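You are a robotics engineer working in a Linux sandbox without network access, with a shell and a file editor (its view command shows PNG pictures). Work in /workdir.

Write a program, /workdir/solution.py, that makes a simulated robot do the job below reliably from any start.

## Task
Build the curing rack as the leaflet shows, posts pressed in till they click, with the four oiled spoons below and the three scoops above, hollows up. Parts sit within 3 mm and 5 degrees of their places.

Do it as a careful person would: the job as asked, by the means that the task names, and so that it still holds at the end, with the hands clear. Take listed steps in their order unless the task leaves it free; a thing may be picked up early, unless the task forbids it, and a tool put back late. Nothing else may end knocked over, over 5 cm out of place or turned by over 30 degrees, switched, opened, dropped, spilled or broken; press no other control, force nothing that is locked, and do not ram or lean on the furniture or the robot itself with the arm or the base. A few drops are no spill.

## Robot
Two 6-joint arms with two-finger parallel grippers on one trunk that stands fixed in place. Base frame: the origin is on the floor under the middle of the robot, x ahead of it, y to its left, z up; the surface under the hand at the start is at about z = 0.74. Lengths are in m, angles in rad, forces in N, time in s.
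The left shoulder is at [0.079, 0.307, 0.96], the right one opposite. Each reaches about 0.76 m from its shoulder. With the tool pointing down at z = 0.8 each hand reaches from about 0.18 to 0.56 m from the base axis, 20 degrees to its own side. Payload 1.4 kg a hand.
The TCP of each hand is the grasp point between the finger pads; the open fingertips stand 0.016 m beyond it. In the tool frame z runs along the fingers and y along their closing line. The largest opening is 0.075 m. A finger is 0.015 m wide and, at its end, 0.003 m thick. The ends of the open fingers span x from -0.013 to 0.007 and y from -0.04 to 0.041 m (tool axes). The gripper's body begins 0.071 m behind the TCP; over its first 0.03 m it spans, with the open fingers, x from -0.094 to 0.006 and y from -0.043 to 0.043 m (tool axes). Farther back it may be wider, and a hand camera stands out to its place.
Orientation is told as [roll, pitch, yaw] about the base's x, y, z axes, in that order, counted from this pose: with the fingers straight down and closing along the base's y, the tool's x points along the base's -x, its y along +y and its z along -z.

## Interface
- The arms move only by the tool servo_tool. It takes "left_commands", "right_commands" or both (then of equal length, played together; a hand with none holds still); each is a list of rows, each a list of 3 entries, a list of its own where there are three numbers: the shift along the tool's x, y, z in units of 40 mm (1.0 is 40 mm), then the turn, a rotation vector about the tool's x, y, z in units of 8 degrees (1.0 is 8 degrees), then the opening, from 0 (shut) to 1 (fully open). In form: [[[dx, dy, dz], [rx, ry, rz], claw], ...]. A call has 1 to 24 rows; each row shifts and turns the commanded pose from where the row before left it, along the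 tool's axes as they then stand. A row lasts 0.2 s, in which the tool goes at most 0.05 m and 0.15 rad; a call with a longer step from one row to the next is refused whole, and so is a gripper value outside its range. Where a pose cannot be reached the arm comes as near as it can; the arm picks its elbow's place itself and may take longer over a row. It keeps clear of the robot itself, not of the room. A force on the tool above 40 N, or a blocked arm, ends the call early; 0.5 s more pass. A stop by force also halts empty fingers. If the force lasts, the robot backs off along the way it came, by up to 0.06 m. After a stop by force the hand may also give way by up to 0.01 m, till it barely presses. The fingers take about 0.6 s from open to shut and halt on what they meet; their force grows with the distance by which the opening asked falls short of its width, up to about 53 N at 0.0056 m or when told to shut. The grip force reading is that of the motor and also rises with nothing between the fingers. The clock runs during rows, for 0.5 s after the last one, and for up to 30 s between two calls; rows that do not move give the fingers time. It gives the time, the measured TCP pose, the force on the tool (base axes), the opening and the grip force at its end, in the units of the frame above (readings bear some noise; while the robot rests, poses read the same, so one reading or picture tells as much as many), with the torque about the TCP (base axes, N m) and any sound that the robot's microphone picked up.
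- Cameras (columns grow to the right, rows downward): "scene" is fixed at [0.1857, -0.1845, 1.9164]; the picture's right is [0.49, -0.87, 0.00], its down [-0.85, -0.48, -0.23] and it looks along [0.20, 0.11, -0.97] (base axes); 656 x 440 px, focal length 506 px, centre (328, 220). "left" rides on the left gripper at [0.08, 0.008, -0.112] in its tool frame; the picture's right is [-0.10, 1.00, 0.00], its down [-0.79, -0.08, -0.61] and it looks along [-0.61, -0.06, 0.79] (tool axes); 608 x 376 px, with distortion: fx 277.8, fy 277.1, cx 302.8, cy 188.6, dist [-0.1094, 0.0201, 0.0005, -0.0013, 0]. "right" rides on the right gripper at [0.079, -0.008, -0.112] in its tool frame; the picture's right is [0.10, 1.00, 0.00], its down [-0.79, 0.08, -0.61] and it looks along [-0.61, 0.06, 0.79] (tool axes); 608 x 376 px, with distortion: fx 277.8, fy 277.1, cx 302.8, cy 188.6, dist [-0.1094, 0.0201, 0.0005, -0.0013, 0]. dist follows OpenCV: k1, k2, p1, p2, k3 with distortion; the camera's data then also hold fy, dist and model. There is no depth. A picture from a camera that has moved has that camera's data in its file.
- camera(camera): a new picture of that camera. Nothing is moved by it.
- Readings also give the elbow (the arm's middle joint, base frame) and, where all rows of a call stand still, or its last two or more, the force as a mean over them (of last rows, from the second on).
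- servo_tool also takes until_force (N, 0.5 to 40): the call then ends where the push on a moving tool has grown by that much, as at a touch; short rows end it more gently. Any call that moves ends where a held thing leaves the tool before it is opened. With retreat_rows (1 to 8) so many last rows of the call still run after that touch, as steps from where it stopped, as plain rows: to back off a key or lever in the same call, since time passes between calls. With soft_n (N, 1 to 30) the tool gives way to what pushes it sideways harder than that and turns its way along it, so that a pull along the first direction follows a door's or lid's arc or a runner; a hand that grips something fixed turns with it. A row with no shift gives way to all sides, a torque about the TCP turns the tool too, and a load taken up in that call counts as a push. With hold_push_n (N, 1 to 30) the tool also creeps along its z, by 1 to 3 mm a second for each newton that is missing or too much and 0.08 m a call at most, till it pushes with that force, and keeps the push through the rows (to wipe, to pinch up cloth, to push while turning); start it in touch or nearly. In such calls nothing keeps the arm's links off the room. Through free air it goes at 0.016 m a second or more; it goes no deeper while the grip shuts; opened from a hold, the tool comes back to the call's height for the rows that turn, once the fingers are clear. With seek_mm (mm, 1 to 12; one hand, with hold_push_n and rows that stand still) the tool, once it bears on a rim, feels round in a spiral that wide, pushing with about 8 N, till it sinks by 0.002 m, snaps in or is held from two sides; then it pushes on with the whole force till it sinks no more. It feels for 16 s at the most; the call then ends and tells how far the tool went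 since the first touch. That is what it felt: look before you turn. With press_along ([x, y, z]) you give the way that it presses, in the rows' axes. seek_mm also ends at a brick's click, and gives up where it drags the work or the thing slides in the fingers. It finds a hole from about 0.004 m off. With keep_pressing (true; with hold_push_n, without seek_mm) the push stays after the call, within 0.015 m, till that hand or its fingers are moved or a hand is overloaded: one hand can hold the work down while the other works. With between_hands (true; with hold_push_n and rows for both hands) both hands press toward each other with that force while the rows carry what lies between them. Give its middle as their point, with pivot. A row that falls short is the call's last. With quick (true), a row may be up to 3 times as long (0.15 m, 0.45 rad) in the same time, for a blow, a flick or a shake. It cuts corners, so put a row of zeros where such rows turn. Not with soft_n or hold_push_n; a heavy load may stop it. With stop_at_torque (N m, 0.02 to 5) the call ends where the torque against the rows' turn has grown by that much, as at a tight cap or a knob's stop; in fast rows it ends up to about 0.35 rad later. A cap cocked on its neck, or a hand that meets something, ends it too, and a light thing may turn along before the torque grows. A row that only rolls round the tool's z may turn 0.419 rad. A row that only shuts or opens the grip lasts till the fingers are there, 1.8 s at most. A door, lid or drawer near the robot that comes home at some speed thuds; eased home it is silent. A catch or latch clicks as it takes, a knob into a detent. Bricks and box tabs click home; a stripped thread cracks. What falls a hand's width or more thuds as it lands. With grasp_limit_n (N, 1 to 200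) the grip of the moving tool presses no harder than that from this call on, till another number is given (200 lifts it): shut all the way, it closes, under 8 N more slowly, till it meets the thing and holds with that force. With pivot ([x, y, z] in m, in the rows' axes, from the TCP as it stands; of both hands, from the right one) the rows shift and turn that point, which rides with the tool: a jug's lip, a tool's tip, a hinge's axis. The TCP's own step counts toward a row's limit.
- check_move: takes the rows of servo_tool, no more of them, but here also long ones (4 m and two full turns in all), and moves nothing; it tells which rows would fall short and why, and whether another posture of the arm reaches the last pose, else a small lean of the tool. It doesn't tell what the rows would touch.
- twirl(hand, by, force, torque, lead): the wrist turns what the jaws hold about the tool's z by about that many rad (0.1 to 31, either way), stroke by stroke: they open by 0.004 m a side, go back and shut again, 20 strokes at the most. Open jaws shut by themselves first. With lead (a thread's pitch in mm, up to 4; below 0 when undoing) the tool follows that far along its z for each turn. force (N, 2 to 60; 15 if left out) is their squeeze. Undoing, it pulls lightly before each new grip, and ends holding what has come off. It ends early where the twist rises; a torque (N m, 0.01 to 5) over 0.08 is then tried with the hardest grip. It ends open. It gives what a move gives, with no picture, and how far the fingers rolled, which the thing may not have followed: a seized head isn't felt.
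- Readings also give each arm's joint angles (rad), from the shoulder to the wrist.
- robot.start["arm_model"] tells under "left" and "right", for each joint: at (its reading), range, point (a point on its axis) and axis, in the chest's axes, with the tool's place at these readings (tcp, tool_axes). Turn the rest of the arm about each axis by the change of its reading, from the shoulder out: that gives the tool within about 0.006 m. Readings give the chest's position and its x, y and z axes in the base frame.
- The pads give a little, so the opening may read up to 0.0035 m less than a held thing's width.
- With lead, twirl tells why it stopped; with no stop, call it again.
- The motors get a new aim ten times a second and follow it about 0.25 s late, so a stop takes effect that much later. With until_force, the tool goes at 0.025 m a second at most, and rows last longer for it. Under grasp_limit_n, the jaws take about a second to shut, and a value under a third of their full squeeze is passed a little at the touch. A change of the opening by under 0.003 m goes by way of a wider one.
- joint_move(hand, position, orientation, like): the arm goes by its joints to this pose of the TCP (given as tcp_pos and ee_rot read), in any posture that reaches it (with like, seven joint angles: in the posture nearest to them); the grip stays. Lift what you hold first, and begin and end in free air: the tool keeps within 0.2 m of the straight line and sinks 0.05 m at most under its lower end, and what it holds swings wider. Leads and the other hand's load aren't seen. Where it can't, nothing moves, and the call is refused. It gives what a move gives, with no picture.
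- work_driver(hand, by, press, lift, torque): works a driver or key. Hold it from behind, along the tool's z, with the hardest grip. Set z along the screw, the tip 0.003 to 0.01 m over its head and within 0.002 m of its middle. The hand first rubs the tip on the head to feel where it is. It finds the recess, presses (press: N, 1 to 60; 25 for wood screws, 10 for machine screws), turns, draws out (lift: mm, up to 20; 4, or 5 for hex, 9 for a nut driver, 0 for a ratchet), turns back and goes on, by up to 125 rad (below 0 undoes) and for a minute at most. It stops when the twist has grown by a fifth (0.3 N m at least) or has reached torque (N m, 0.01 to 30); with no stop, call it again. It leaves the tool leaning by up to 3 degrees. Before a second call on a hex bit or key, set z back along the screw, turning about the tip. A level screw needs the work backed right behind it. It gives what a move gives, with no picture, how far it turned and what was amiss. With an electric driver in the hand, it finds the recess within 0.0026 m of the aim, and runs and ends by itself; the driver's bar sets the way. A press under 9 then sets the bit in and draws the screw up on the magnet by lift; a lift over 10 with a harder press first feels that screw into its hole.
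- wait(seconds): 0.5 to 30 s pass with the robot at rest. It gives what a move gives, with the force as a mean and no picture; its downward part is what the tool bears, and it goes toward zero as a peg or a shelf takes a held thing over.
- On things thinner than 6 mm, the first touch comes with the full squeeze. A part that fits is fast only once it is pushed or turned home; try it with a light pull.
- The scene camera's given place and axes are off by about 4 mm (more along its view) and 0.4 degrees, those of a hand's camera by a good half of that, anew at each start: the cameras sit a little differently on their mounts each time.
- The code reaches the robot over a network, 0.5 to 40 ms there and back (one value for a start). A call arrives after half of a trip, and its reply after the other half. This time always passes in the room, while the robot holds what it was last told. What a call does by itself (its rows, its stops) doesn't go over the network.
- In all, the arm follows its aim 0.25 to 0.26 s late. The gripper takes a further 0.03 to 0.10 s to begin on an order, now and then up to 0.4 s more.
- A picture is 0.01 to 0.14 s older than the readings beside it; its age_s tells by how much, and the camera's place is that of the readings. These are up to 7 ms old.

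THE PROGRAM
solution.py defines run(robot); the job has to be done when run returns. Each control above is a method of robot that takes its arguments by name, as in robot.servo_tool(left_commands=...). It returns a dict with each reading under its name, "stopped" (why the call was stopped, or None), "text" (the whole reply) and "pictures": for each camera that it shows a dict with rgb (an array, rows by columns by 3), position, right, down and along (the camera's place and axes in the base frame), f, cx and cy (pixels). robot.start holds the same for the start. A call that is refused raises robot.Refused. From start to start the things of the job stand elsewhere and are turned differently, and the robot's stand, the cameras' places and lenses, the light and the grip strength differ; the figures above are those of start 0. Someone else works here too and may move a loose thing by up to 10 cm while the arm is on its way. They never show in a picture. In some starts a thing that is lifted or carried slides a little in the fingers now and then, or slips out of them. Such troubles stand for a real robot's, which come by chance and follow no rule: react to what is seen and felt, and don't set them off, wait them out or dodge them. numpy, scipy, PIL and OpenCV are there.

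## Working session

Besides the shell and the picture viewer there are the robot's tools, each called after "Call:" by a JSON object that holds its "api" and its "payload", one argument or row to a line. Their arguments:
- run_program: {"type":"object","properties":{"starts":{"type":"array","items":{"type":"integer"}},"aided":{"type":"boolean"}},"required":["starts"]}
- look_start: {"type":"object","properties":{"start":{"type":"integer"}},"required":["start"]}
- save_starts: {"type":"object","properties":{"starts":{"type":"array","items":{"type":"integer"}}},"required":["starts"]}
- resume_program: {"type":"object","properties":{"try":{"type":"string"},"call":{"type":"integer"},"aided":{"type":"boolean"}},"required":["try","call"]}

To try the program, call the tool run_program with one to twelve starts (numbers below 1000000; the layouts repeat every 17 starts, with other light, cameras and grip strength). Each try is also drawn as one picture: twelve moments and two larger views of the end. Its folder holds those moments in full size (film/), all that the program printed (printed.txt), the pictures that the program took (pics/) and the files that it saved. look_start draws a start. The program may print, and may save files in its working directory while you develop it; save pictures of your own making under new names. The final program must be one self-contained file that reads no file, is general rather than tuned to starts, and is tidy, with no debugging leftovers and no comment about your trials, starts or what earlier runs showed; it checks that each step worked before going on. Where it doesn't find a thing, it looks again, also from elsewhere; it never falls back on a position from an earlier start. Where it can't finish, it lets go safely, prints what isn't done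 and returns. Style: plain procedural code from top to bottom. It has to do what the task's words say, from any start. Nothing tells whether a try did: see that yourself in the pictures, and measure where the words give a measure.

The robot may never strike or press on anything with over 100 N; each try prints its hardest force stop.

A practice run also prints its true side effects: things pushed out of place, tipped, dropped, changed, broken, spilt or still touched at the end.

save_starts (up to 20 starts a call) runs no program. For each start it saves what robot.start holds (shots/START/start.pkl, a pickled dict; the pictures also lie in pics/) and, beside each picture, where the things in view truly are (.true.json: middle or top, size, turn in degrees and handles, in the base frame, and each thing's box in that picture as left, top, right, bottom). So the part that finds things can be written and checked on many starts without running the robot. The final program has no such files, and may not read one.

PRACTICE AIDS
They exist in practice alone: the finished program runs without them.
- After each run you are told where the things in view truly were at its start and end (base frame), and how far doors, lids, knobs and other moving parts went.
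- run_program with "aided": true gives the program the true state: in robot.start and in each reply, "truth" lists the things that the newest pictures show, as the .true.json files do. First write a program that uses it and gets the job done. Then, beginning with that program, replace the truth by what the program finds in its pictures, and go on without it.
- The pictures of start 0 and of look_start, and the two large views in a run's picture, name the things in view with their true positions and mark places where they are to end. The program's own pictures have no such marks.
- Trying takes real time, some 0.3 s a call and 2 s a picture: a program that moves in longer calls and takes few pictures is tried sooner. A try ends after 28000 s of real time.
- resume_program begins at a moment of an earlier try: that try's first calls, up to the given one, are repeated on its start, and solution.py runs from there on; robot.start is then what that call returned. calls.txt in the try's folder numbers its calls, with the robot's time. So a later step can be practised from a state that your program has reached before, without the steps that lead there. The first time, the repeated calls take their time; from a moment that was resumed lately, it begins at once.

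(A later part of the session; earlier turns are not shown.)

```bash
cd /workdir; cat src/50_find.py
```

```text
# ---------------------------------------------------------------- finding things

CELL = 2.5
MAP_CORNER = np.array([130.0, -800.0])
MAP_SHAPE = (288, 680)
FIELD_CELL = np.array([5.0, 5.0, 10.0])
NOTHING = 255
COMBS = ("spoon bowl comb", "spoon handle comb", "scoop bowl comb", "scoop handle comb")
CARVED = ("spoon", "scoop")
STOCK = {"post": 4, "spacer": 4, "spoon": 4, "scoop": 3, "holder": 1, "spoon rest": 1, "scoop rest": 1,
         **dict.fromkeys(COMBS, 1)}
SEARCH_SIGMA = np.array([5, 5, 0.15, 0.1 * DEG, 0.1 * DEG, 3 * DEG])
ASKEW_SIGMA = np.array([5, 5, 5, 14 * DEG, 6 * DEG, 4 * DEG])


def map_points(height, stride=1):
    x, y = np.meshgrid(*[np.arange(0, n, stride) * CELL for n in MAP_SHAPE], indexing="ij")
    return np.stack([x + MAP_CORNER[0], y + MAP_CORNER[1], np.full(x.shape, float(height))], -1)


def owners(state, view, things):
    """For each pixel, whether one of the things should show there or close by."""
    camera = world_pose(recall(state, view))
    width, height = view["size"] // 4
    pixels = np.stack(grid(np.arange(height), np.arange(width))[::-1], -1) * 4 + 1.5
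    lens = np.array([[view["f"], 0, view["cx"]], [0, view["fy"], view["cy"]], [0, 0, 1]])
    rays = cv2.undistortPoints(pixels[:, None], lens, np.array(view["dist"], float))[:, 0]
    rays = unit(np.c_[rays, np.ones(len(rays))]) @ camera[:3, :3].T
    hit = cast([(t, world_pose(t)) for t in things], camera[:3, 3], rays)[1] >= 0
    hit = cv2.dilate(hit.reshape(height, width).astype(np.uint8), np.ones((3, 3)))
    return cv2.resize(hit, tuple(view["size"]), interpolation=cv2.INTER_NEAREST) > 0


def labels_of(state, view):
    """The material that each pixel looks like; NOTHING where the hand itself shows."""
    if "labels" not in view:
        colour = log_colour(view["rgb"])
        best = np.full(colour.shape[:2], 14, np.float32)
        labels = np.full(colour.shape[:2], UNSEEN, np.uint8)
        for material, face, label in ((TABLE, 0, TABLE), (OAK, 0, OAK), (BEECH, 0, BEECH), (PALE, 0, PALE),
                                      (HOLLOW, 0, HOLLOW), (DARK, 0, DARK), (DARK, 1, DARK),
                                      (BEECH, 1, HOLE), (PAPER, 0, PAPER), (STEEL, 1, STEEL)):
            expected = log_colour(np.minimum(plain_colour(LOOKS[material, face] + view["table"]), 255))
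            misfit = np.square((colour - expected.astype(np.float32)) / LOOKS[material, 2].astype(np.float32))
            misfit = misfit[..., 0] * (0.4 if material == TABLE else 1) + misfit[..., 1] + misfit[..., 2]
            labels[misfit < best] = label
            best = np.minimum(best, misfit)
        tool = state["tools"][view["hand"]]
        labels[owners(state, view, [t for t in state["things"] if t["parent"] is tool])] = NOTHING
        view["labels"] = labels
    return view["labels"]


def look_up(state, view, image, points):
    """An image's values where points show in a view, and how well it sees them."""
    camera = world_pose(recall(state, view))
    pixels = project(view, apply(inverse(camera), points).astype(np.float32))
    values = cv2.remap(image, pixels[..., 0], pixels[..., 1], cv2.INTER_NEAREST, borderValue=NOTHING)
    drop = camera[2, 3] - points[..., 2]
    return values, (values != NOTHING) * (np.maximum(drop, 0) / length(points - camera[:3, 3])) ** 6


def top_view(state, views, height, materials):
    """Seen from above: the share of each map cell at a height that shows the materials."""
    points = map_points(height)
    found, seen = np.zeros((2,) + MAP_SHAPE, np.float32)
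    for view in views:
        labels, weight = look_up(state, view, labels_of(state, view), points)
        found += weight * np.isin(labels, materials)
        seen += weight
    return found / (seen + 0.01), seen


def footprint(kind, pose, origin, size, cell=CELL):
    mask = np.zeros(size, np.uint8)
    for part in SHAPES[kind]["parts"]:
        corners = (apply(pose, part)[:, :2] - origin) / cell
        cv2.fillConvexPoly(mask, cv2.convexHull(np.round(corners[:, ::-1] * 16).astype(np.int32)), 1, shift=4)
    return mask


def candidates(share, kind, attitude, yaws, count, least):
    """The poses at which a thing's footprint best matches a top view, with their scores."""
    radius = length(apply(attitude, SHAPES[kind]["corners"])[:, :2]).max() + 12
    stride = 2 if radius > 110 else 1
    share, cell = cv2.blur(share, (2 * stride - 1,) * 2)[::stride, ::stride], CELL * stride
    half, margin = int(radius / cell) + 1, np.ones((8 // stride + 1,) * 2)
    best, best_yaw = np.zeros((2,) + share.shape, np.float32)
    for yaw in yaws:
        inside = footprint(kind, turn(2, yaw * DEG) @ attitude, -half * cell, (2 * half + 1,) * 2, cell)
        ring = cv2.dilate(inside, margin) - (cv2.dilate(inside, np.ones((3, 3))) if stride == 1 else inside)
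        kernel = inside / inside.sum() - ring / ring.sum()
        score = cv2.filter2D(share, -1, kernel.astype(np.float32), borderType=cv2.BORDER_CONSTANT)
        best_yaw[score > best] = yaw
        best = np.maximum(best, score)
    peaks = np.argwhere((best == cv2.dilate(best, margin)) & (best > least))
    found = [(best[i, j], shift(*MAP_CORNER + cell * np.array([i, j])) @ turn(2, best_yaw[i, j] * DEG))
             for i, j in peaks]
    return sorted(found, key=lambda f: -f[0])[:count]


def snapshot(state):
    movers = state["things"] + [tool["camera"] for tool in state["tools"].values()]
    return (state["covariance"].copy(), list(state["things"]), [(t, t["pose"]) for t in movers],
            [(tool, tool["errors"].copy(), tool["angles"], tool["opening"]) for tool in state["tools"].values()])


def restore(state, saved):
    state["covariance"], state["things"] = saved[0].copy(), list(saved[1])
    for thing, pose in saved[2]:
        thing["pose"] = pose
    for tool, errors, angles, opening in saved[3]:
        tool.update(errors=errors.copy(), angles=angles, droop=droop(angles), opening=opening)
        pose_tool(tool)


def best_views(state, views, kind, pose, count):
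    """The views that show a thing at pose best, the best one first."""
    points = apply(pose, SHAPES[kind]["points"][::max(1, len(SHAPES[kind]["points"]) // 60)])
    worth = []
    for view in views:
        weight = look_up(state, view, labels_of(state, view), points[None])[1]
        eye = world_pose(state["tools"][view["hand"]]["camera"])[:3, 3]
        worth.append((weight ** 0.3).mean() ** 2 / length(pose[:3, 3] - eye))
    return [views[i] for i in np.argsort(worth)[::-1][:count] if worth[i] > 0.15 * max(worth)]


def trial(state, views, kind, pose, sigma):
    """How well a thing near pose would explain the views (0 to 1), and its fitted pose."""
    saved = snapshot(state)
    thing = add_thing(state, kind, pose, sigma)
    shown, backed, votes = 0, 0, np.zeros(2)
    for repeat in range(2):
        for view in views:
            recall(state, view)
            fit = measure(state, thing, view, 110)
            if fit and fit["support"] > 0.25 and repeat == 0:
                accept(state, fit)
                ground(state, thing)
            if fit and repeat:
                shown, backed = shown + fit["shown"], backed + fit["shown"] * fit["support"]
                votes += presence(state, thing, view)
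        if thing["pose"] is pose:
            break
    pose = thing["pose"]
    restore(state, saved)
    return backed / (shown + 25) * min(1, (votes[0] + 1) / (votes.sum() + 1) / 0.9) ** 2, pose


def depth_in(kind, pose, points):
    """The distance of points from a thing's boxes, below zero inside them."""
    boxes = SHAPES[kind]["boxes"]
    local = apply(inverse(pose), points)[..., None, :]
    if kind in ("post", "spacer"):
        local[..., 0], local[..., 1] = length(local[..., :2]), 0
    beyond = np.maximum(boxes[:, 0] - local, local - boxes[:, 1])
    return (length(np.maximum(beyond, 0)) + np.minimum(beyond.max(-1), 0)).min(-1)


def taken(state, kind, pose):
    """Whether a thing at pose would lie within one that is known already."""
    points = apply(pose, SHAPES[kind]["inside"])
    for thing in state["things"]:
        alike = SHAPES[thing["kind"]]["material"] == SHAPES[kind]["material"]
        if thing["kind"] != "leaflet" and (depth_in(thing["kind"], world_pose(thing), points) < 9 * alike).mean() > 0.5:
            return True
    return False


def lowest_point(kind, pose):
    corners = apply(pose, SHAPES[kind]["corners"])
    return corners[corners[:, 2].argmin()]


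def touch(state, thing, point, height):
    """Takes into account that a point of a thing is at a height."""
    information = np.diag([0, 0, 4.0, 0, 0, 0])
    fuse(state, jacobian(state, thing, shift(*point)), information, information[2] * (height - point[2]))


def ground(state, thing):
    """Takes into account that a thing cannot reach into the table."""
    point = lowest_point(thing["kind"], world_pose(thing))
    if point[2] < -0.5:
        touch(state, thing, point, 0)


def resting(kind, attitude, height=0.0):
    """The pose of a thing in an attitude with its middle over the origin, at a height."""
    corners = apply(attitude, SHAPES[kind]["corners"])
    low, high = corners.min(0), corners.max(0)
    return shift(*-(low + high)[:2] / 2, height - low[2]) @ attitude


def ways_to_lie(kind, tumbled):
    """For a kind: the materials that show, its footprint's attitude, its yaws, and what to try.

    Each try is a kind, a pose within the footprint's frame, and its spread along the table's axes.
    """
    level = np.eye(4)
    if kind in COMBS:
        rolls = (0, 90, -90, 180) if tumbled else (0,)
        spread = SEARCH_SIGMA + tumbled * np.array([0, 0, 4, 3 * DEG, 3 * DEG, 0])
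        return (BEECH, PALE), level, range(0, 180, 3), [
            (comb, resting(comb, turn(0, roll * DEG)), spread) for comb in COMBS for roll in rolls]
    if kind in CARVED:
        rolls = (0, 45, -45, 90, -90, 180) if tumbled else (0, 45, -45)
        return (PALE, HOLLOW), level, range(0, 360, 6), [
            (kind, resting(kind, turn(0, roll * DEG), 3 if roll else 8), ASKEW_SIGMA) for roll in rolls]
    if kind == "post":
        lying = resting(kind, turn(1, 90 * DEG))
        return (BEECH,), lying, range(0, 180, 6), [
            (kind, shift(z=z) @ turn(2, yaw * DEG) @ lying, ASKEW_SIGMA) for z in (0, BOARD_TOP) for yaw in (0, 180)]
    if kind == "spacer":
        lying = [turn(2, yaw * DEG) @ resting(kind, turn(1, 90 * DEG)) for yaw in range(105, 270, 30)]
        spread = SEARCH_SIGMA + [0, 0, 0, 0, 0, 10 * DEG]
        poses = [shift(z=z) @ pose for z in (0, BOARD_TOP) for pose in [level] + lying] if tumbled else [level]
        return (DARK,), level, [0], [(kind, pose, spread) for pose in poses]
    return (DARK,), level, range(0, 180, 3), [(kind, level, SEARCH_SIGMA * [2, 1, 1, 1, 1, 1])]


def missing(state):
    """The kinds of the things that are not accounted for, one entry for each thing."""
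    return [kind for kind, count in STOCK.items() for _ in range(count - len(things_of(state, kind)))]


def search(state, views, outlines, tumbled=False):
    """Adds the missing things that the views show; those of the given outlines compete."""
    saved, wanted, results = snapshot(state), missing(state), []
    for kind in outlines:
        materials, attitude, yaws, tries = ways_to_lie(kind, tumbled)
        tries = [t for t in tries if t[0] in wanted]
        if not tries:
            continue
        height = 0.8 * apply(attitude, SHAPES[kind]["corners"])[:, 2].max() + 4
        share, _ = top_view(state, views, height, materials)
        share *= np.kron(state["table"] > 0, np.ones((2, 2), bool))
        for thing in state["things"]:
            if SHAPES[thing["kind"]]["material"] in materials:
                share *= 1 - footprint(thing["kind"], world_pose(thing), MAP_CORNER, MAP_SHAPE)
        count = sum(wanted.count(name) for name in {t[0] for t in tries}) + (10 if kind == "spacer" else 4)
        for score, place in candidates(share, kind, attitude, yaws, count, 0.2):
            chosen = best_views(state, views, kind, place @ attitude, 3)
            for name, pose, spread in tries:
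                if not taken(state, name, place @ pose):
                    sigma = (abs(adjoint(inverse(pose))[3:, 3:]) @ spread.reshape(2, 3).T).T.ravel()
                    results.append((name, sigma) + trial(state, chosen, name, place @ pose, sigma))
    restore(state, saved)
    found = []
    for name, sigma, support, pose in sorted(results, key=lambda r: -r[2]):
        real = support > 0.33 and lowest_point(name, pose)[2] > -4
        if real and name in missing(state) and not taken(state, name, pose):
            found.append(add_thing(state, name, pose, np.minimum(sigma, np.repeat([2, 5 * DEG], 3))))
    refine(state, views, found)
    return found


def refine(state, views, things):
    """Fits things to earlier views."""
    for view in views:
        recall(state, view)
        for thing in things:
            fit = measure(state, thing, view)
            if fit and fit["support"] > 0.45 and fit["shown"] > 40 and fit["surprise"] < 30:
                accept(state, fit)
                ground(state, thing)


def find_board(state, views, least_views):
    """Finds the board and calibrates the arms on it, beginning with the clearest view. Tells if it could."""
    saved, board = snapshot(state), state["board"]
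    guesses = []
    for view in views:
        share, _ = top_view(state, [view], BOARD_TOP, (OAK,))
        guesses += [(score, pose, view) for score, pose in
                    candidates(share, "board", np.eye(4), range(-140, -39, 5), 1, 0.2)]
    for _, pose, first in sorted(guesses, key=lambda g: -g[0])[:4]:
        restore(state, saved)
        set_pose(state, board, pose, None, np.array([25, 25, 0.05, 1e-4, 1e-4, 5 * DEG]))
        waiting, hands = [first] + [v for v in best_views(state, views, "board", pose, 9) if v is not first], []
        for least in (0.75, 0.65, 0.6):
            for view in list(waiting):
                recall(state, view)
                fit = measure(state, board, view)
                if fit and fit["support"] > least and fit["shown"] > (120 if view["hand"] in hands else 250):
                    accept(state, fit)
                    waiting = [v for v in waiting if v is not view]
                    hands.append(view["hand"])
        if len(hands) >= least_views:
            return True
    restore(state, saved)
    return False


def find_leaflet(state, views):
    """Finds the leaflet by its foot, which stands behind the board."""
    share, _ = top_view(state, views, 10, (PAPER,))
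    across, ahead = grid(np.arange(-240, 241, 10), np.arange(-30, 41, 10))
    inside = (abs(across) < 210) & (ahead > 0)
    weight = np.where(inside, 1 / inside.sum(), -1 / (~inside).sum())
    x, y, yaw = grid(np.arange(75, 330, 8), np.arange(-300, 301, 12), np.arange(-15, 16, 3))
    board = state["board"]["pose"]
    poses = shift(board[0, 3] + x, board[1, 3] + y) @ turn(2, (yaw - 90) * DEG)
    cells = (apply(poses, np.c_[across, ahead, 0 * ahead])[..., :2] - MAP_CORNER) / CELL
    scores = sample(share, cells[..., ::-1].astype(np.float32)) @ weight
    if scores.max() > 0.3:
        foot = poses[scores.argmax()]
        leaflet = add_thing(state, "leaflet", foot @ turn(0, 60 * DEG), np.zeros(6))
        loosen(state, leaflet, np.array([8, 6, 1, 2 * DEG, 0, 2 * DEG]), foot)
        for view in best_views(state, views, "leaflet", leaflet["pose"], 6) * 2:
            recall(state, view)
            fit = measure(state, leaflet, view)
            if fit and fit["support"] > 0.3:
                accept(state, fit)


def find_posts(state, views, holder):
    """Adds the posts that stand in the holder."""
    posts = [add_thing(state, "post", shift(x, 0, HOLDER_FLOOR), np.array([1, 1, 1, DEG, DEG, 1e-3]), holder)
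             for x in (-75, -25, 25, 75)]
    for post in posts:
        supports = []
        for view in best_views(state, views, "post", world_pose(post), 5):
            recall(state, view)
            fit = measure(state, post, view)
            if fit and fit["shown"] > 40:
                supports.append(fit["support"])
        if max(supports, default=0) < 0.5 or len(things_of(state, "post")) > STOCK["post"] and max(supports) < 0.6:
            remove_thing(state, post)


def obstacle_field(heights):
    """The distance of each cell from obstacles of the given heights and from the robot's stand."""
    heights = heights.copy()
    heights[:4, 60:260] = np.maximum(heights[:4, 60:260], 120)
    heights[:1, 88:112] = heights[:1, 208:232] = 290
    free = np.arange(0, 380, FIELD_CELL[2]) >= heights[..., None]
    return np.minimum(distance_transform_edt(free, FIELD_CELL) - 6, 100).astype(np.int8)


def map_table(state, views):
    """Maps how far each cell lies inside the table's edge."""
    share, seen = top_view(state, views, 0, (TABLE,))
    green = cv2.morphologyEx(((share > 0.7) & (seen > 0.02)).astype(np.uint8), cv2.MORPH_OPEN, np.ones((5, 5)))
    pieces = cv2.connectedComponents(green)[1]
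    beside = cv2.dilate(footprint("board", state["board"]["pose"], MAP_CORNER, MAP_SHAPE), np.ones((41, 41)))
    joined = np.isin(pieces, pieces[(beside > 0) & (pieces > 0)]).astype(np.uint8)
    table = cv2.fillConvexPoly(np.zeros(MAP_SHAPE, np.uint8), cv2.convexHull(cv2.findNonZero(joined)), 1)
    state["table"] = cv2.distanceTransform(table, cv2.DIST_L2, 3)[::2, ::2] * CELL


def map_obstacles(state, views):
    """Maps the height of whatever else stands on the table by carving out the free space."""
    levels = np.arange(5, 280, 15)
    points = np.vstack([map_points(z, 2) for z in levels])
    free = np.zeros(points.shape[:2], bool)
    for view in views:
        labels = labels_of(state, view)
        strange = (labels != TABLE) & ~owners(state, view, state["things"])
        strange = cv2.morphologyEx(strange.astype(np.uint8), cv2.MORPH_OPEN, np.ones((5, 5)))
        free |= look_up(state, view, np.where(labels == NOTHING, NOTHING, strange).astype(np.uint8), points)[0] == 0
    solid_so_far = np.cumprod(~free.reshape((len(levels),) + state["table"].shape), 0)
    heights = np.r_[0, levels + 15][solid_so_far.sum(0)] * (state["table"] > 12)
    heights = cv2.morphologyEx(heights.astype(np.float32), cv2.MORPH_OPEN, np.ones((2, 2)))
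    state["heights"] = heights
    state["field"] = obstacle_field(heights)


def find_parts(state, views, tumbled=False):
    """Adds whatever the views show of the missing things."""
    for outlines in (COMBS[:1], ["spoon", "scoop"], ["holder", "spoon rest", "scoop rest"], ["spacer"], ["post"]):
        if not tumbled and outlines[0] == "post":
            continue
        for thing in search(state, views, outlines, tumbled):
            if thing["kind"] == "holder":
                find_posts(state, views, thing)


def take_stock(state, views):
    """Finds what the views show of the board, the leaflet, the rests and the parts. Tells if the board is there."""
    for view in views[::3]:
        recall(state, view)
        for finger in state["tools"][view["hand"]]["fingers"]:
            fit = measure(state, finger, view)
            if fit and fit["support"] > 0.45:
                accept(state, fit)
    if not find_board(state, views, 3):
        return False
    for view in views:
        view.pop("labels", None)
    map_table(state, views)
    find_leaflet(state, views)
    for _ in range(2):
        find_parts(state, views)
    refine(state, views, [t for t in state["things"] if t["slot"] is not None and t["kind"] != "leaflet"])
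    return True
```

```bash
cd /workdir; cat src/40_fit.py; cat src/20_shapes.py
```

```text
# ---------------------------------------------------------------- fitting outlines to pictures
#
# Colours are (brightness, redness, blueness) as logarithms, relative to the table's colour.
# For each material: the colour of a level face, that of an upright one, and their spread.

LOOKS = np.array([
    [(0.00, 0.00, 0.00), (0.00, 0.00, 0.00), (0.28, 0.05, 0.05)],
    [(0.24, 0.42, -0.29), (-0.55, 0.42, -0.34), (0.25, 0.07, 0.08)],
    [(0.45, 0.37, -0.14), (-0.45, 0.41, -0.22), (0.28, 0.07, 0.07)],
    [(0.50, 0.37, -0.15), (-0.05, 0.45, -0.25), (0.30, 0.08, 0.08)],
    [(0.61, 0.24, -0.08), (0.00, 0.30, -0.20), (0.28, 0.07, 0.10)],
    [(0.30, 0.31, -0.22), (0.10, 0.31, -0.22), (0.25, 0.06, 0.14)],
    [(-0.22, 0.31, -0.01), (-1.05, 0.32, -0.12), (0.33, 0.10, 0.07)],
    [(-0.70, 0.49, -0.35), (-0.70, 0.49, -0.35), (0.45, 0.15, 0.18)],
    [(-1.40, 0.43, -0.11), (-1.40, 0.43, -0.11), (0.55, 0.14, 0.10)],
    [(0.70, 0.17, 0.07), (0.60, 0.17, 0.07), (0.30, 0.07, 0.08)],
    [(-0.55, 0.18, 0.06), (-0.75, 0.19, 0.05), (0.30, 0.06, 0.06)],
    [(-0.55, 0.18, 0.06), (-0.75, 0.19, 0.05), (0.30, 0.06, 0.06)]])
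TABLE_TINT = np.array([0.8, -0.18, -0.09])
VIEW_SIGMA = np.array([0.15, 0.15, 0.15, 0.08 * DEG, 0.08 * DEG, 0.08 * DEG])
SWELL_SIGMA = 0.5


def log_colour(rgb):
    logs = np.log(np.maximum(rgb, 0) + np.float32(5))
    return np.stack([logs.mean(-1), logs[..., 0] - logs[..., 1], logs[..., 2] - logs[..., 1]], -1)


def plain_colour(colour):
    green = colour[..., 0] - (colour[..., 1] + colour[..., 2]) / 3
    return np.exp(np.stack([green + colour[..., 1], green, green + colour[..., 2]], -1)) - 5


def project(view, points):
    """Pixels of points in the camera's axes; those outside the lens's field land far off."""
    depth = np.maximum(points[..., 2], 1)
    x, y = points[..., 0] / depth, points[..., 1] / depth
    k1, k2, p1, p2, k3 = view["dist"]
    r = np.minimum(x * x + y * y, 3)
    scale = 1 + r * (k1 + r * (k2 + r * k3))
    u = x * scale + 2 * p1 * x * y + p2 * (r + 2 * x * x)
    v = y * scale + p1 * (r + 2 * y * y) + 2 * p2 * x * y
    pixels = np.stack([view["f"] * u + view["cx"], view["fy"] * v + view["cy"]], -1)
    return np.where(((r < 3) & (depth > 1))[..., None], pixels, -1000).astype(np.float32)


def in_picture(view, pixels, border):
    return ((pixels > border) & (pixels < view["size"] - 1 - border)).all(-1)


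def sample(image, pixels):
    return cv2.remap(image, pixels[..., 0], pixels[..., 1], cv2.INTER_LINEAR, borderMode=cv2.BORDER_REPLICATE)


def new_view(state, hand, picture):
    """Prepares a picture: the arm's posture in it and the colour of the table in its light."""
    tool = state["tools"][hand]
    rgb = cv2.GaussianBlur(picture["rgb"].astype(np.float32), (0, 0), 0.6)
    angles, _ = joint_angles(tool["base"], read_camera(picture) @ inverse(tool["mount"]))
    view = {key: picture[key] for key in ("f", "fy", "cx", "cy", "dist")}
    view.update(hand=hand, rgb=rgb, size=np.array(rgb.shape[1::-1]), mount=tool["mount"], angles=angles,
                opening=tool["opening"])
    colours = log_colour(rgb[2::4, 2::4]).reshape(-1, 3)
    if tool["tints"]:
        table = np.median(tool["tints"], 0)
    else:
        table = np.median(log_colour(rgb[320:360, 220:390]).reshape(-1, 3), 0) + TABLE_TINT
    for width in (0.08, 0.06, 0.05, 0.04):
        near = length((colours - table) / [0.7, width, width]) < 1
        if near.mean() > 0.04:
            table = np.median(colours[near], 0)
    if near.mean() > 0.1:
        tool["tints"].append(table)
    view["table"] = table
    return view


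def recall(state, view):
    """Puts the estimate's arm where it stood for a view."""
    set_posture(state, view["hand"], view["angles"], view["opening"])
    return state["tools"][view["hand"]]["camera"]


def stage(state, view):
    """The things that may show in a view, with their poses."""
    other = state["tools"][OTHER[view["hand"]]]
    return [(thing, world_pose(thing)) for thing in state["things"] if thing["parent"] is not other]


def cast(scene, eye, rays):
    """What the rays meet first: distance, index in the scene (-1: table), material and normal."""
    distance = eye[2] / np.maximum(-rays[:, 2], 1e-3)
    owner = np.full(len(rays), -1)
    material = np.full(len(rays), TABLE)
    normal = np.tile([0.0, 0.0, 1.0], (len(rays), 1))
    for index, (thing, pose) in enumerate(scene):
        shape = SHAPES[thing["kind"]]
        origin = (eye - pose[:3, 3]) @ pose[:3, :3]
        local = rays @ pose[:3, :3] + 1e-9
        a, b = (shape["low"] - origin) / local, (shape["high"] - origin) / local
        near = np.flatnonzero(np.maximum(np.minimum(a, b).max(1), 0) < np.minimum(np.maximum(a, b).min(1), distance))
        if not len(near):
            continue
        planes = shape["planes"]
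        slope = local[near].astype(np.float32) @ planes[:, :3].T + np.float32(1e-9)
        crossing = -(planes[:, :3] @ origin + planes[:, 3]).astype(np.float32) / slope
        entries = np.where(slope < 0, crossing, np.float32(0))
        enter = np.maximum.reduceat(entries, shape["starts"], 1)
        leave = np.minimum.reduceat(np.where(slope > 0, crossing, np.float32(1e9)), shape["starts"], 1)
        first = np.where((enter < leave) & (enter > 0), enter, np.float32(1e9)).min(1)
        hit = first < distance[near]
        near, first = near[hit], first[hit]
        facing = planes[(entries[hit] == first[:, None]).argmax(1), :3]
        distance[near], owner[near], material[near] = first, index, shape["material"]
        normal[near] = facing @ pose[:3, :3].T
        spot = origin + local[near] * first[:, None]
        for x, y, z, a, b in shape["holes"]:
            material[near[length((spot - [x, y, z]) / [a, b, 0.3]) < 1]] = shape["lining"]
    return distance, owner, material, normal


def render(scene, view, camera, rays):
    """Like cast, but with the colour to be expected in place of the normal. The hand casts a shadow."""
    distance, owner, material, normal = cast(scene, camera[:3, 3], rays)
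    upright = (1 - np.clip(normal[:, 2], 0, 1)) ** 2.5
    colour = LOOKS[material, 0] + (LOOKS[material, 1] - LOOKS[material, 0]) * upright[:, None]
    x, y, z = apply(view["mount"] @ inverse(camera), camera[:3, 3] + rays * distance[:, None]).T
    under = np.clip([(25 - x) / 15, (x + 110) / 30, (60 - abs(y)) / 30, (70 - z) / 50], 0, 1).prod(0)
    colour[:, 0] -= (material < STEEL) * under * (0.65 * (1 - upright) + 0.9 * upright * np.clip(-z / 12, 0, 1))
    return distance, owner, material, colour


def outline(scene, index, view, camera, most):
    """Points on the edges of a thing that should show in a view, with the colours beside them."""
    thing, pose = scene[index]
    shape = SHAPES[thing["kind"]]
    to_camera = inverse(camera) @ pose
    eye = inverse(to_camera)[:3, 3]
    front = ((eye - shape["points"])[:, None] * shape["normals"]).sum(-1) > 0
    chosen = np.flatnonzero((front[:, 0] != front[:, 1]) | front[:, 0] & shape["sharp"])
    points, tangents = shape["points"][chosen], shape["tangents"][chosen]
    pixels = project(view, apply(to_camera, points))
    along = project(view, apply(to_camera, points + 0.2 * tangents)) - pixels
    spans = length(along) / 0.2 * shape["spans"][chosen] * in_picture(view, pixels, 3)
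    step = max(3, spans.sum() / most)
    picks = np.searchsorted(np.cumsum(spans), np.arange(step / 2, spans.sum(), step))
    if len(picks) < 6:
        return None
    points, pixels, along = points[picks], pixels[picks], unit(along[picks])
    across = unit(np.cross(points - eye, tangents[picks]))
    sideways = along[:, ::-1] * [1, -1]
    scale = ((project(view, apply(to_camera, points + 0.2 * across)) - pixels) * sideways).sum(1) / 0.2
    sideways, scale = sideways * np.sign(scale)[:, None], np.maximum(abs(scale), 0.05)
    beside = points + np.array([-2.2, -0.3, 0.3, 2.2])[:, None, None] * across / scale[:, None]
    hits = render(scene, view, camera, unit(beside - eye).reshape(-1, 3) @ pose[:3, :3].T)
    distance, owner, material, colour = [h.reshape((4, -1) + h.shape[1:]) for h in hits]
    before = distance < length(points - eye) - 1.5
    good = ~(before[1] & before[2]) & ~(before & (owner != index)).any(0) & (material != UNSEEN).all(0)
    good &= (length(colour[1] - colour[2]) > 0.1) & (length(colour[0] - colour[3]) > 0.15)
    for outer, inner in ((0, 1), (3, 2)):
        rounded = shape["smooth"] & (owner[outer] == index) & (owner[inner] == index)
        good &= rounded | (length(colour[outer] - colour[inner]) < 0.3)
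    if good.sum() < 6:
        return None
    return dict(pixels=pixels[good], along=along[good], sideways=sideways[good], step=step,
                rows=(scale[:, None] * np.c_[across, np.cross(points, across)])[good],
                outward=((owner[0] == index) * 1.0 - (owner[3] == index))[good],
                colours=colour[::3, good], materials=material[::3, good], points=points[good])


def edge_peaks(view, edges, reach):
    """For each outline point the likeliest edges within reach pixels: offsets and weights.

    Shadows darken both sides of an edge, so a change of hue counts for more than one of brightness.
    """
    offsets = np.arange(-int(reach) * 2 - 8, int(reach) * 2 + 9) / 2
    lines = edges["pixels"][:, None] + offsets[:, None] * edges["sideways"][:, None]
    profile = sum(sample(view["rgb"], (lines + k * edges["along"][:, None]).astype(np.float32))
                  for k in (-1.2, 0, 1.2)) / 3
    change, grey = profile[:, 2:] - profile[:, :-2], unit(profile[:, 1:-1] + 3)
    slope = np.sqrt((change ** 2).sum(-1) - 0.92 * (change * grey).sum(-1) ** 2 + 1e-3)
    left, middle, right = slope[:, 2:-4], slope[:, 3:-3], slope[:, 4:-2]
    seen = np.stack([profile[:, :-8], profile[:, 8:]])
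    expected = np.minimum(plain_colour(edges["colours"] + view["table"]), 255)[:, :, None]
    light = (seen.sum(-1, keepdims=True) + 6) / (expected.sum(-1, keepdims=True) + 6)
    hues = (log_colour(seen) - log_colour(expected * light))[..., 1:] / LOOKS[edges["materials"], 2, None, 1:]
    common, apart = np.log(light[0] * light[1])[..., 0] / 2, np.log(light[0] / light[1])[..., 0]
    misfit = ((hues[0] + hues[1]) ** 2 / 4 + (hues[0] - hues[1]) ** 2 / 2).sum(-1)
    misfit += (common / np.where(common < 0, 0.7, 0.35)) ** 2 + (apart / 0.42) ** 2
    strength = np.clip((middle - 0.8) / (0.6 + 0.012 * profile[:, 4:-4].mean(-1)), 0, 1)
    weight = ((middle > left) & (middle >= right)) * strength / (1 + (misfit / 10) ** 2)
    place = offsets[4:-4] + 0.25 * (right - left) / np.maximum(2 * middle - left - right, 1e-6)
    best = np.argsort(-weight, 1)[:, :4]
    weight = np.take_along_axis(weight, best, 1)
    return np.take_along_axis(place, best, 1) * (weight > 0), weight


def match(state, edges, places, weights, mean, covariance, tries):
    """The motion that lays the outline on the edges found, searched from several beginnings.

    A seventh number takes up how much fatter or thinner than life the thing shows.
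    """
    rows, mean = np.c_[edges["rows"], edges["outward"]], np.r_[mean, 0]
    covariance = block_diag(covariance, SWELL_SIGMA ** 2)
    precision = np.linalg.inv(covariance)
    spread = np.sqrt(((rows @ covariance) * rows).sum(1).mean())
    guesses = state["random"].normal(size=(tries, 7)) @ np.linalg.cholesky(covariance).T * 1.3 + mean
    guesses[0] = 0
    products = (rows[:, :, None] * rows[:, None]).reshape(-1, 49)
    worth = 1 / (1 + len(rows) / 40)
    for sigma in np.geomspace(max(1.2, spread * 0.5), 0.8, 10):
        errors = places - (guesses @ rows.T)[..., None]
        likely = weights * np.exp(-0.5 * (errors / sigma) ** 2)
        total = likely.sum(-1) + 0.1
        information = ((likely.sum(-1) / total) @ products).reshape(-1, 7, 7) * worth / sigma ** 2
        gradient = ((likely * places).sum(-1) / total) @ rows * worth / sigma ** 2
        guesses = np.linalg.solve(information + precision, (gradient + precision @ mean)[..., None])[..., 0]
    surprise = ((guesses - mean) @ precision * (guesses - mean)).sum(1)
    best = np.argmax(np.log(total).sum(1) / 4 - surprise / 2)
    information, gradient = information[best], gradient[best]
    share = information[:6, 6] / (information[6, 6] + precision[6, 6])
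    return dict(twist=guesses[best, :6], surprise=surprise[best], support=likely[best].max(-1).mean(),
                information=information[:6, :6] - np.outer(share, information[6, :6]),
                gradient=gradient[:6] - share * gradient[6])


def measure(state, thing, view, most=160, size_sigma=0.0):
    """Fits a thing to a view. Nothing is changed yet; None where too little of it shows.

    Size_sigma is the share by which its size, and so its distance, may mislead.
    """
    camera = state["tools"][view["hand"]]["camera"]
    scene = stage(state, view)
    index = [t is thing for t, _ in scene].index(True)
    pose, eye = scene[index][1], world_pose(camera)
    rows = jacobian(state, thing, pose) - jacobian(state, camera, pose)
    noise = np.diag(VIEW_SIGMA ** 2)
    covariance = rows @ state["covariance"] @ rows.T + noise
    twist, fit = np.zeros(6), None
    for attempt in range(4):
        scene[index] = (thing, pose @ motion(twist))
        edges = outline(scene, index, view, eye, most)
        if edges is None:
            return None
        spread = np.sqrt(((edges["rows"] @ covariance) * edges["rows"]).sum(1).max())
        reach = np.clip(2.5 * spread + 2, 3, 30 if attempt == 0 else 5)
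        places, weights = edge_peaks(view, edges, reach)
        fit = match(state, edges, places, weights, -twist, covariance,
                    24 if attempt == 0 and reach > 5 else 1)
        gradient = fit["gradient"] + fit["information"] @ twist
        twist = twist + fit["twist"]
        if abs(edges["rows"] @ fit["twist"]).max() < 1.5:
            break
    sight = size_sigma * (inverse(pose) @ eye)[:3, 3]
    noise[:3, :3] += np.outer(sight, sight)
    soften = np.linalg.inv(np.eye(6) + fit["information"] @ noise)
    fit.update(rows=rows, information=soften @ fit["information"], gradient=soften @ gradient,
               twist=twist, shown=len(edges["rows"]) * edges["step"], edges=edges)
    return fit


def presence(state, thing, view):
    """Of 100 points in a thing, how many show like it in a view, and how many like the background."""
    camera = world_pose(state["tools"][view["hand"]]["camera"])
    points = apply(world_pose(thing), SHAPES[thing["kind"]]["inside"])
    pixels = project(view, apply(inverse(camera), points))
    shown = in_picture(view, pixels, 3)
    if not shown.any():
        return 0, 0
    rays = unit(points[shown] - camera[:3, 3])
    others = [entry for entry in stage(state, view) if entry[0] is not thing]
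    front, behind = render([(thing, world_pose(thing))], view, camera, rays), render(others, view, camera, rays)
    seen = log_colour(sample(view["rgb"], pixels[None, shown])[0])
    own, other = [log_colour(np.minimum(plain_colour(hit[3] + view["table"]), 255)) for hit in (front, behind)]
    spread = [0.6, 0.08, 0.12]
    telling = (front[0] < behind[0]) & (length((own - other) / spread) > 2) & (behind[2] != UNSEEN)
    alike = length((seen - own) / spread) < length((seen - other) / spread)
    return (telling & alike).sum(), (telling & ~alike).sum()


def accept(state, fit):
    fuse(state, fit["rows"], fit["information"], fit["gradient"])


# ---------------------------------------------------------------- shapes

TABLE, OAK, BEECH, DOWEL, PALE, HOLLOW, DARK, HOLE, BLACK, PAPER, STEEL, UNSEEN = range(12)


def block(low, high):
    return np.stack(grid(*zip(low, high)), -1).astype(float)


def oval(x, y, z, a, b, count=20):
    angle = np.arange(count) * 2 * np.pi / count
    return np.stack([x + a * np.cos(angle), y + b * np.sin(angle), np.full(count, z)], -1)


def lathe(profile):
    return np.vstack([oval(0, 0, z, r, r, 16) for z, r in profile])


def solid(material, parts, holes=(), lining=HOLE, smooth=False, boxes=None, seams=()):
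    """A shape made of convex parts; holes are (x, y, z, a, b) ovals on its level faces."""
    planes, starts, edges = [], [], []
    for corners in parts:
        hull = ConvexHull(corners)
        starts.append(sum(map(len, planes)))
        planes.append(np.unique(hull.equations.round(5), axis=0))
        face, k = np.nonzero(hull.neighbors > np.arange(len(hull.neighbors))[:, None])
        a = corners[hull.simplices[face, (k + 1) % 3]]
        b = corners[hull.simplices[face, (k + 2) % 3]]
        n, m = hull.equations[face, :3], hull.equations[hull.neighbors[face, k], :3]
        seam = np.isin(a[:, 0], seams) & (a[:, 0] == b[:, 0])
        bend = (n * m).sum(1)
        edges.append(np.c_[a, b, n, m, bend < 0.8][(bend < 0.99999) & ~seam])
    middle = np.vstack(parts)[:, 2].mean()
    for hole in holes:
        rim = oval(*hole, 32)
        normal = np.tile([0, 0, np.sign(hole[2] - middle)], (len(rim), 1))
        edges.append(np.c_[rim, np.roll(rim, 1, 0), normal, normal, np.ones(len(rim))])
    edges = np.vstack(edges)
    along = edges[:, 3:6] - edges[:, :3]
    count = np.ceil(length(along) / 2).astype(int)
    index = np.repeat(np.arange(len(edges)), count)
    share = np.concatenate([(np.arange(n) + 0.5) / n for n in count])
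    corners = np.vstack(parts)
    boxes = np.array(boxes or [(p.min(0), p.max(0)) for p in parts], float)
    planes, starts = np.vstack(planes).astype(np.float32), np.array(starts)
    scatter = np.random.default_rng(0).uniform(corners.min(0), corners.max(0), (800, 3))
    inside = np.maximum.reduceat(scatter @ planes[:, :3].T + planes[:, 3], starts, 1).min(1) < -0.4
    return dict(material=material, lining=lining, smooth=smooth, holes=holes, corners=corners,
                planes=planes, starts=starts, low=corners.min(0), high=corners.max(0),
                parts=parts, boxes=boxes, inside=scatter[inside][:100],
                points=edges[index, :3] + share[:, None] * along[index],
                tangents=unit(along)[index], spans=(length(along) / count)[index],
                normals=edges[index, 6:12].reshape(-1, 2, 3), sharp=edges[index, 12] > 0)


def board_shape():
    rim = np.vstack([oval(x, y, z, 8, 8, 16) for x in (-134, 134) for y in (-67, 67) for z in (0, 18)])
    return solid(OAK, [rim], [(u, v, 18, 5.4, 5.4) for u, v in POST_SPOTS])


def comb_shape(notches, top, bottom):
    feet = [-137.5] + [u + s * bottom for u in notches for s in (-1, 1)] + [137.5]
    crowns = [-137.5] + [u + s * top for u in notches for s in (-1, 1)] + [137.5]
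    teeth = [np.array([(x, y, z) for z, ends in ((14, feet), (22, crowns))
                       for x in ends[i:i + 2] for y in (-11, 11)], float)
             for i in range(0, len(feet), 2)]
    holes = [(u, 0, z, 6.7, 6.7) for u in (-122, 122) for z in (0, 22)]
    return solid(BEECH, [block((-137.5, -11, 0), (137.5, 11, 14))] + teeth, holes,
                 boxes=[((-137.5, -11, 0), (137.5, 11, 22))])


def carved_shape(sections, bowl, hollow, squareness):
    """Handle sections are (x, y, half width, bottom, top), bowl slices (x, y, z, a, b)."""
    circle = oval(0, 0, 0, 1, 1, 16)[:, :2].round(6)
    across, up = (np.sign(circle) * abs(circle) ** squareness).T
    rings = [np.c_[np.full(16, x), y + w * across, (high + low + (high - low) * up) / 2]
             for x, y, w, low, high in sections]
    parts = [np.vstack(rings[:4])] + [np.vstack(pair) for pair in zip(rings[3:], rings[4:])]
    parts.append(np.vstack([oval(*level, 24) for level in bowl]))
    return solid(PALE, parts, [hollow], HOLLOW, True, seams=[s[0] for s in sections[3:]])


def rest_shape(gauge):
    rails = [block((-135, y - 7, 0), (135, y + 7, 13.5)) for y in (-gauge / 2, gauge / 2)]
    ties = [block((x - 7, 7 - gauge / 2, 0), (x + 7, gauge / 2 - 7, 5)) for x in (-125, 125)]
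    return solid(DARK, rails + ties)


def finger_shape(levels, side):
    """Levels are (z, front x, back x, inner y, outer y) in the tool's axes, for the shut hand."""
    slices = [block((front, inner, z), (back, outer, z)) * [1, side, 1]
              for z, front, back, inner, outer in levels]
    return solid(STEEL, [np.vstack(pair) for pair in zip(slices, slices[1:])])


POST_SPOTS = [(-122, 39), (122, 39), (-122, -39), (122, -39)]
SPOON_SPOTS = (-75, -25, 25, 75)
SCOOP_SPOTS = (-66, 0, 66)
BOARD_TOP = 18
POST_LENGTH = 98
POST_SEAT = 6
POST_TRAVEL = 3
HOLDER_FLOOR = 6
FINGER = [(15.4, -4.2, 5.9, 0.1, 2.4), (11.3, -7.4, 6.9, 0, 3), (3.3, -14.8, 6.9, 0, 4.5),
          (-8.7, -25.1, 6.9, 0.45, 6.4), (-22.7, -35.3, 6.9, 1.1, 11.2), (-35.7, -46.1, 6.9, 1.7, 16.9),
          (-48.7, -76, 6.9, 3, 22.3), (-60, -92, 6.9, 3.5, 27)]
SPOON = ([(-86, 0.1, 3, 3.3, 9.1), (-84, 0.1, 6.4, 1.5, 10.4), (-78, -0.1, 8.9, 0.4, 10.2),
          (-50, -1.1, 7.7, 0.4, 10), (-15, -0.7, 6, 1, 9.4), (15, 0.5, 4.3, 1, 11.3),
          (24, 0.8, 7.2, 0.4, 11.9), (36, 1, 14.9, 1.5, 11.9)],
         [(57, 0, 0, 17, 9.9), (56.8, 0, 4, 22.8, 14.7), (57.1, 0.1, 8, 26.5, 18.6), (56.9, 0.3, 12, 28.8, 20.5)],
         (56.5, 0.45, 12, 24.7, 16.6), 0.56)
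SCOOP = ([(-56.8, -0.2, 5.6, 2.3, 11.7), (-55, -0.4, 7.6, 0.4, 12.1), (-50, -0.6, 9.5, 0.1, 12),
          (-35, -0.8, 9.2, 0.1, 12.2), (-22, -0.7, 7.9, 0.1, 14.2), (-10, -0.4, 6.7, 0.1, 18.1),
          (-1, -0.2, 8.4, 0.1, 19.8), (10, 0.1, 17.2, 1, 19.9)],
         [(30, 0, 0, 14, 12.5), (29.6, 0, 6, 20.8, 17), (29.9, 0, 13, 24.8, 21.8), (29.9, 0.2, 20, 27.1, 24.7)],
         (29.7, 0.1, 20, 22.7, 20.1), 0.46)
SHAPES = {
    "board": board_shape(),
    "post": solid(DOWEL, [lathe([(0, 3.5), (1.5, 5), (12, 5)]), lathe([(12, 6), (91, 6), (94.6, 5.35), (98, 3)])],
                  smooth=True),
    "spacer": solid(DARK, [lathe([(0, 12), (26, 12)])], [(0, 0, z, 6.7, 6.7) for z in (0, 26)], BLACK, True),
    "spoon bowl comb": comb_shape(SPOON_SPOTS, 22.5, 12.5),
    "spoon handle comb": comb_shape(SPOON_SPOTS, 11.5, 8.5),
    "scoop bowl comb": comb_shape(SCOOP_SPOTS, 22.5, 12.5),
    "scoop handle comb": comb_shape(SCOOP_SPOTS, 13.7, 10.7),
    "spoon": carved_shape(*SPOON),
    "scoop": carved_shape(*SCOOP),
    "spoon rest": rest_shape(107),
    "scoop rest": rest_shape(71),
    "holder": solid(DARK, [block((-100, -20, 0), (100, 20, 18))]),
    "leaflet": solid(PAPER, [block((-210, 0, -1), (210, 300, 0))], boxes=[((-215, -5, -150), (215, 305, 2))]),
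    "finger+": finger_shape(FINGER, 1),
    "finger-": finger_shape(FINGER, -1),
    "palm": solid(UNSEEN, [block((-95, -70, -100), (9, 70, -57))], boxes=[((-95, -50, -260), (105, 50, -57))]),
}
```

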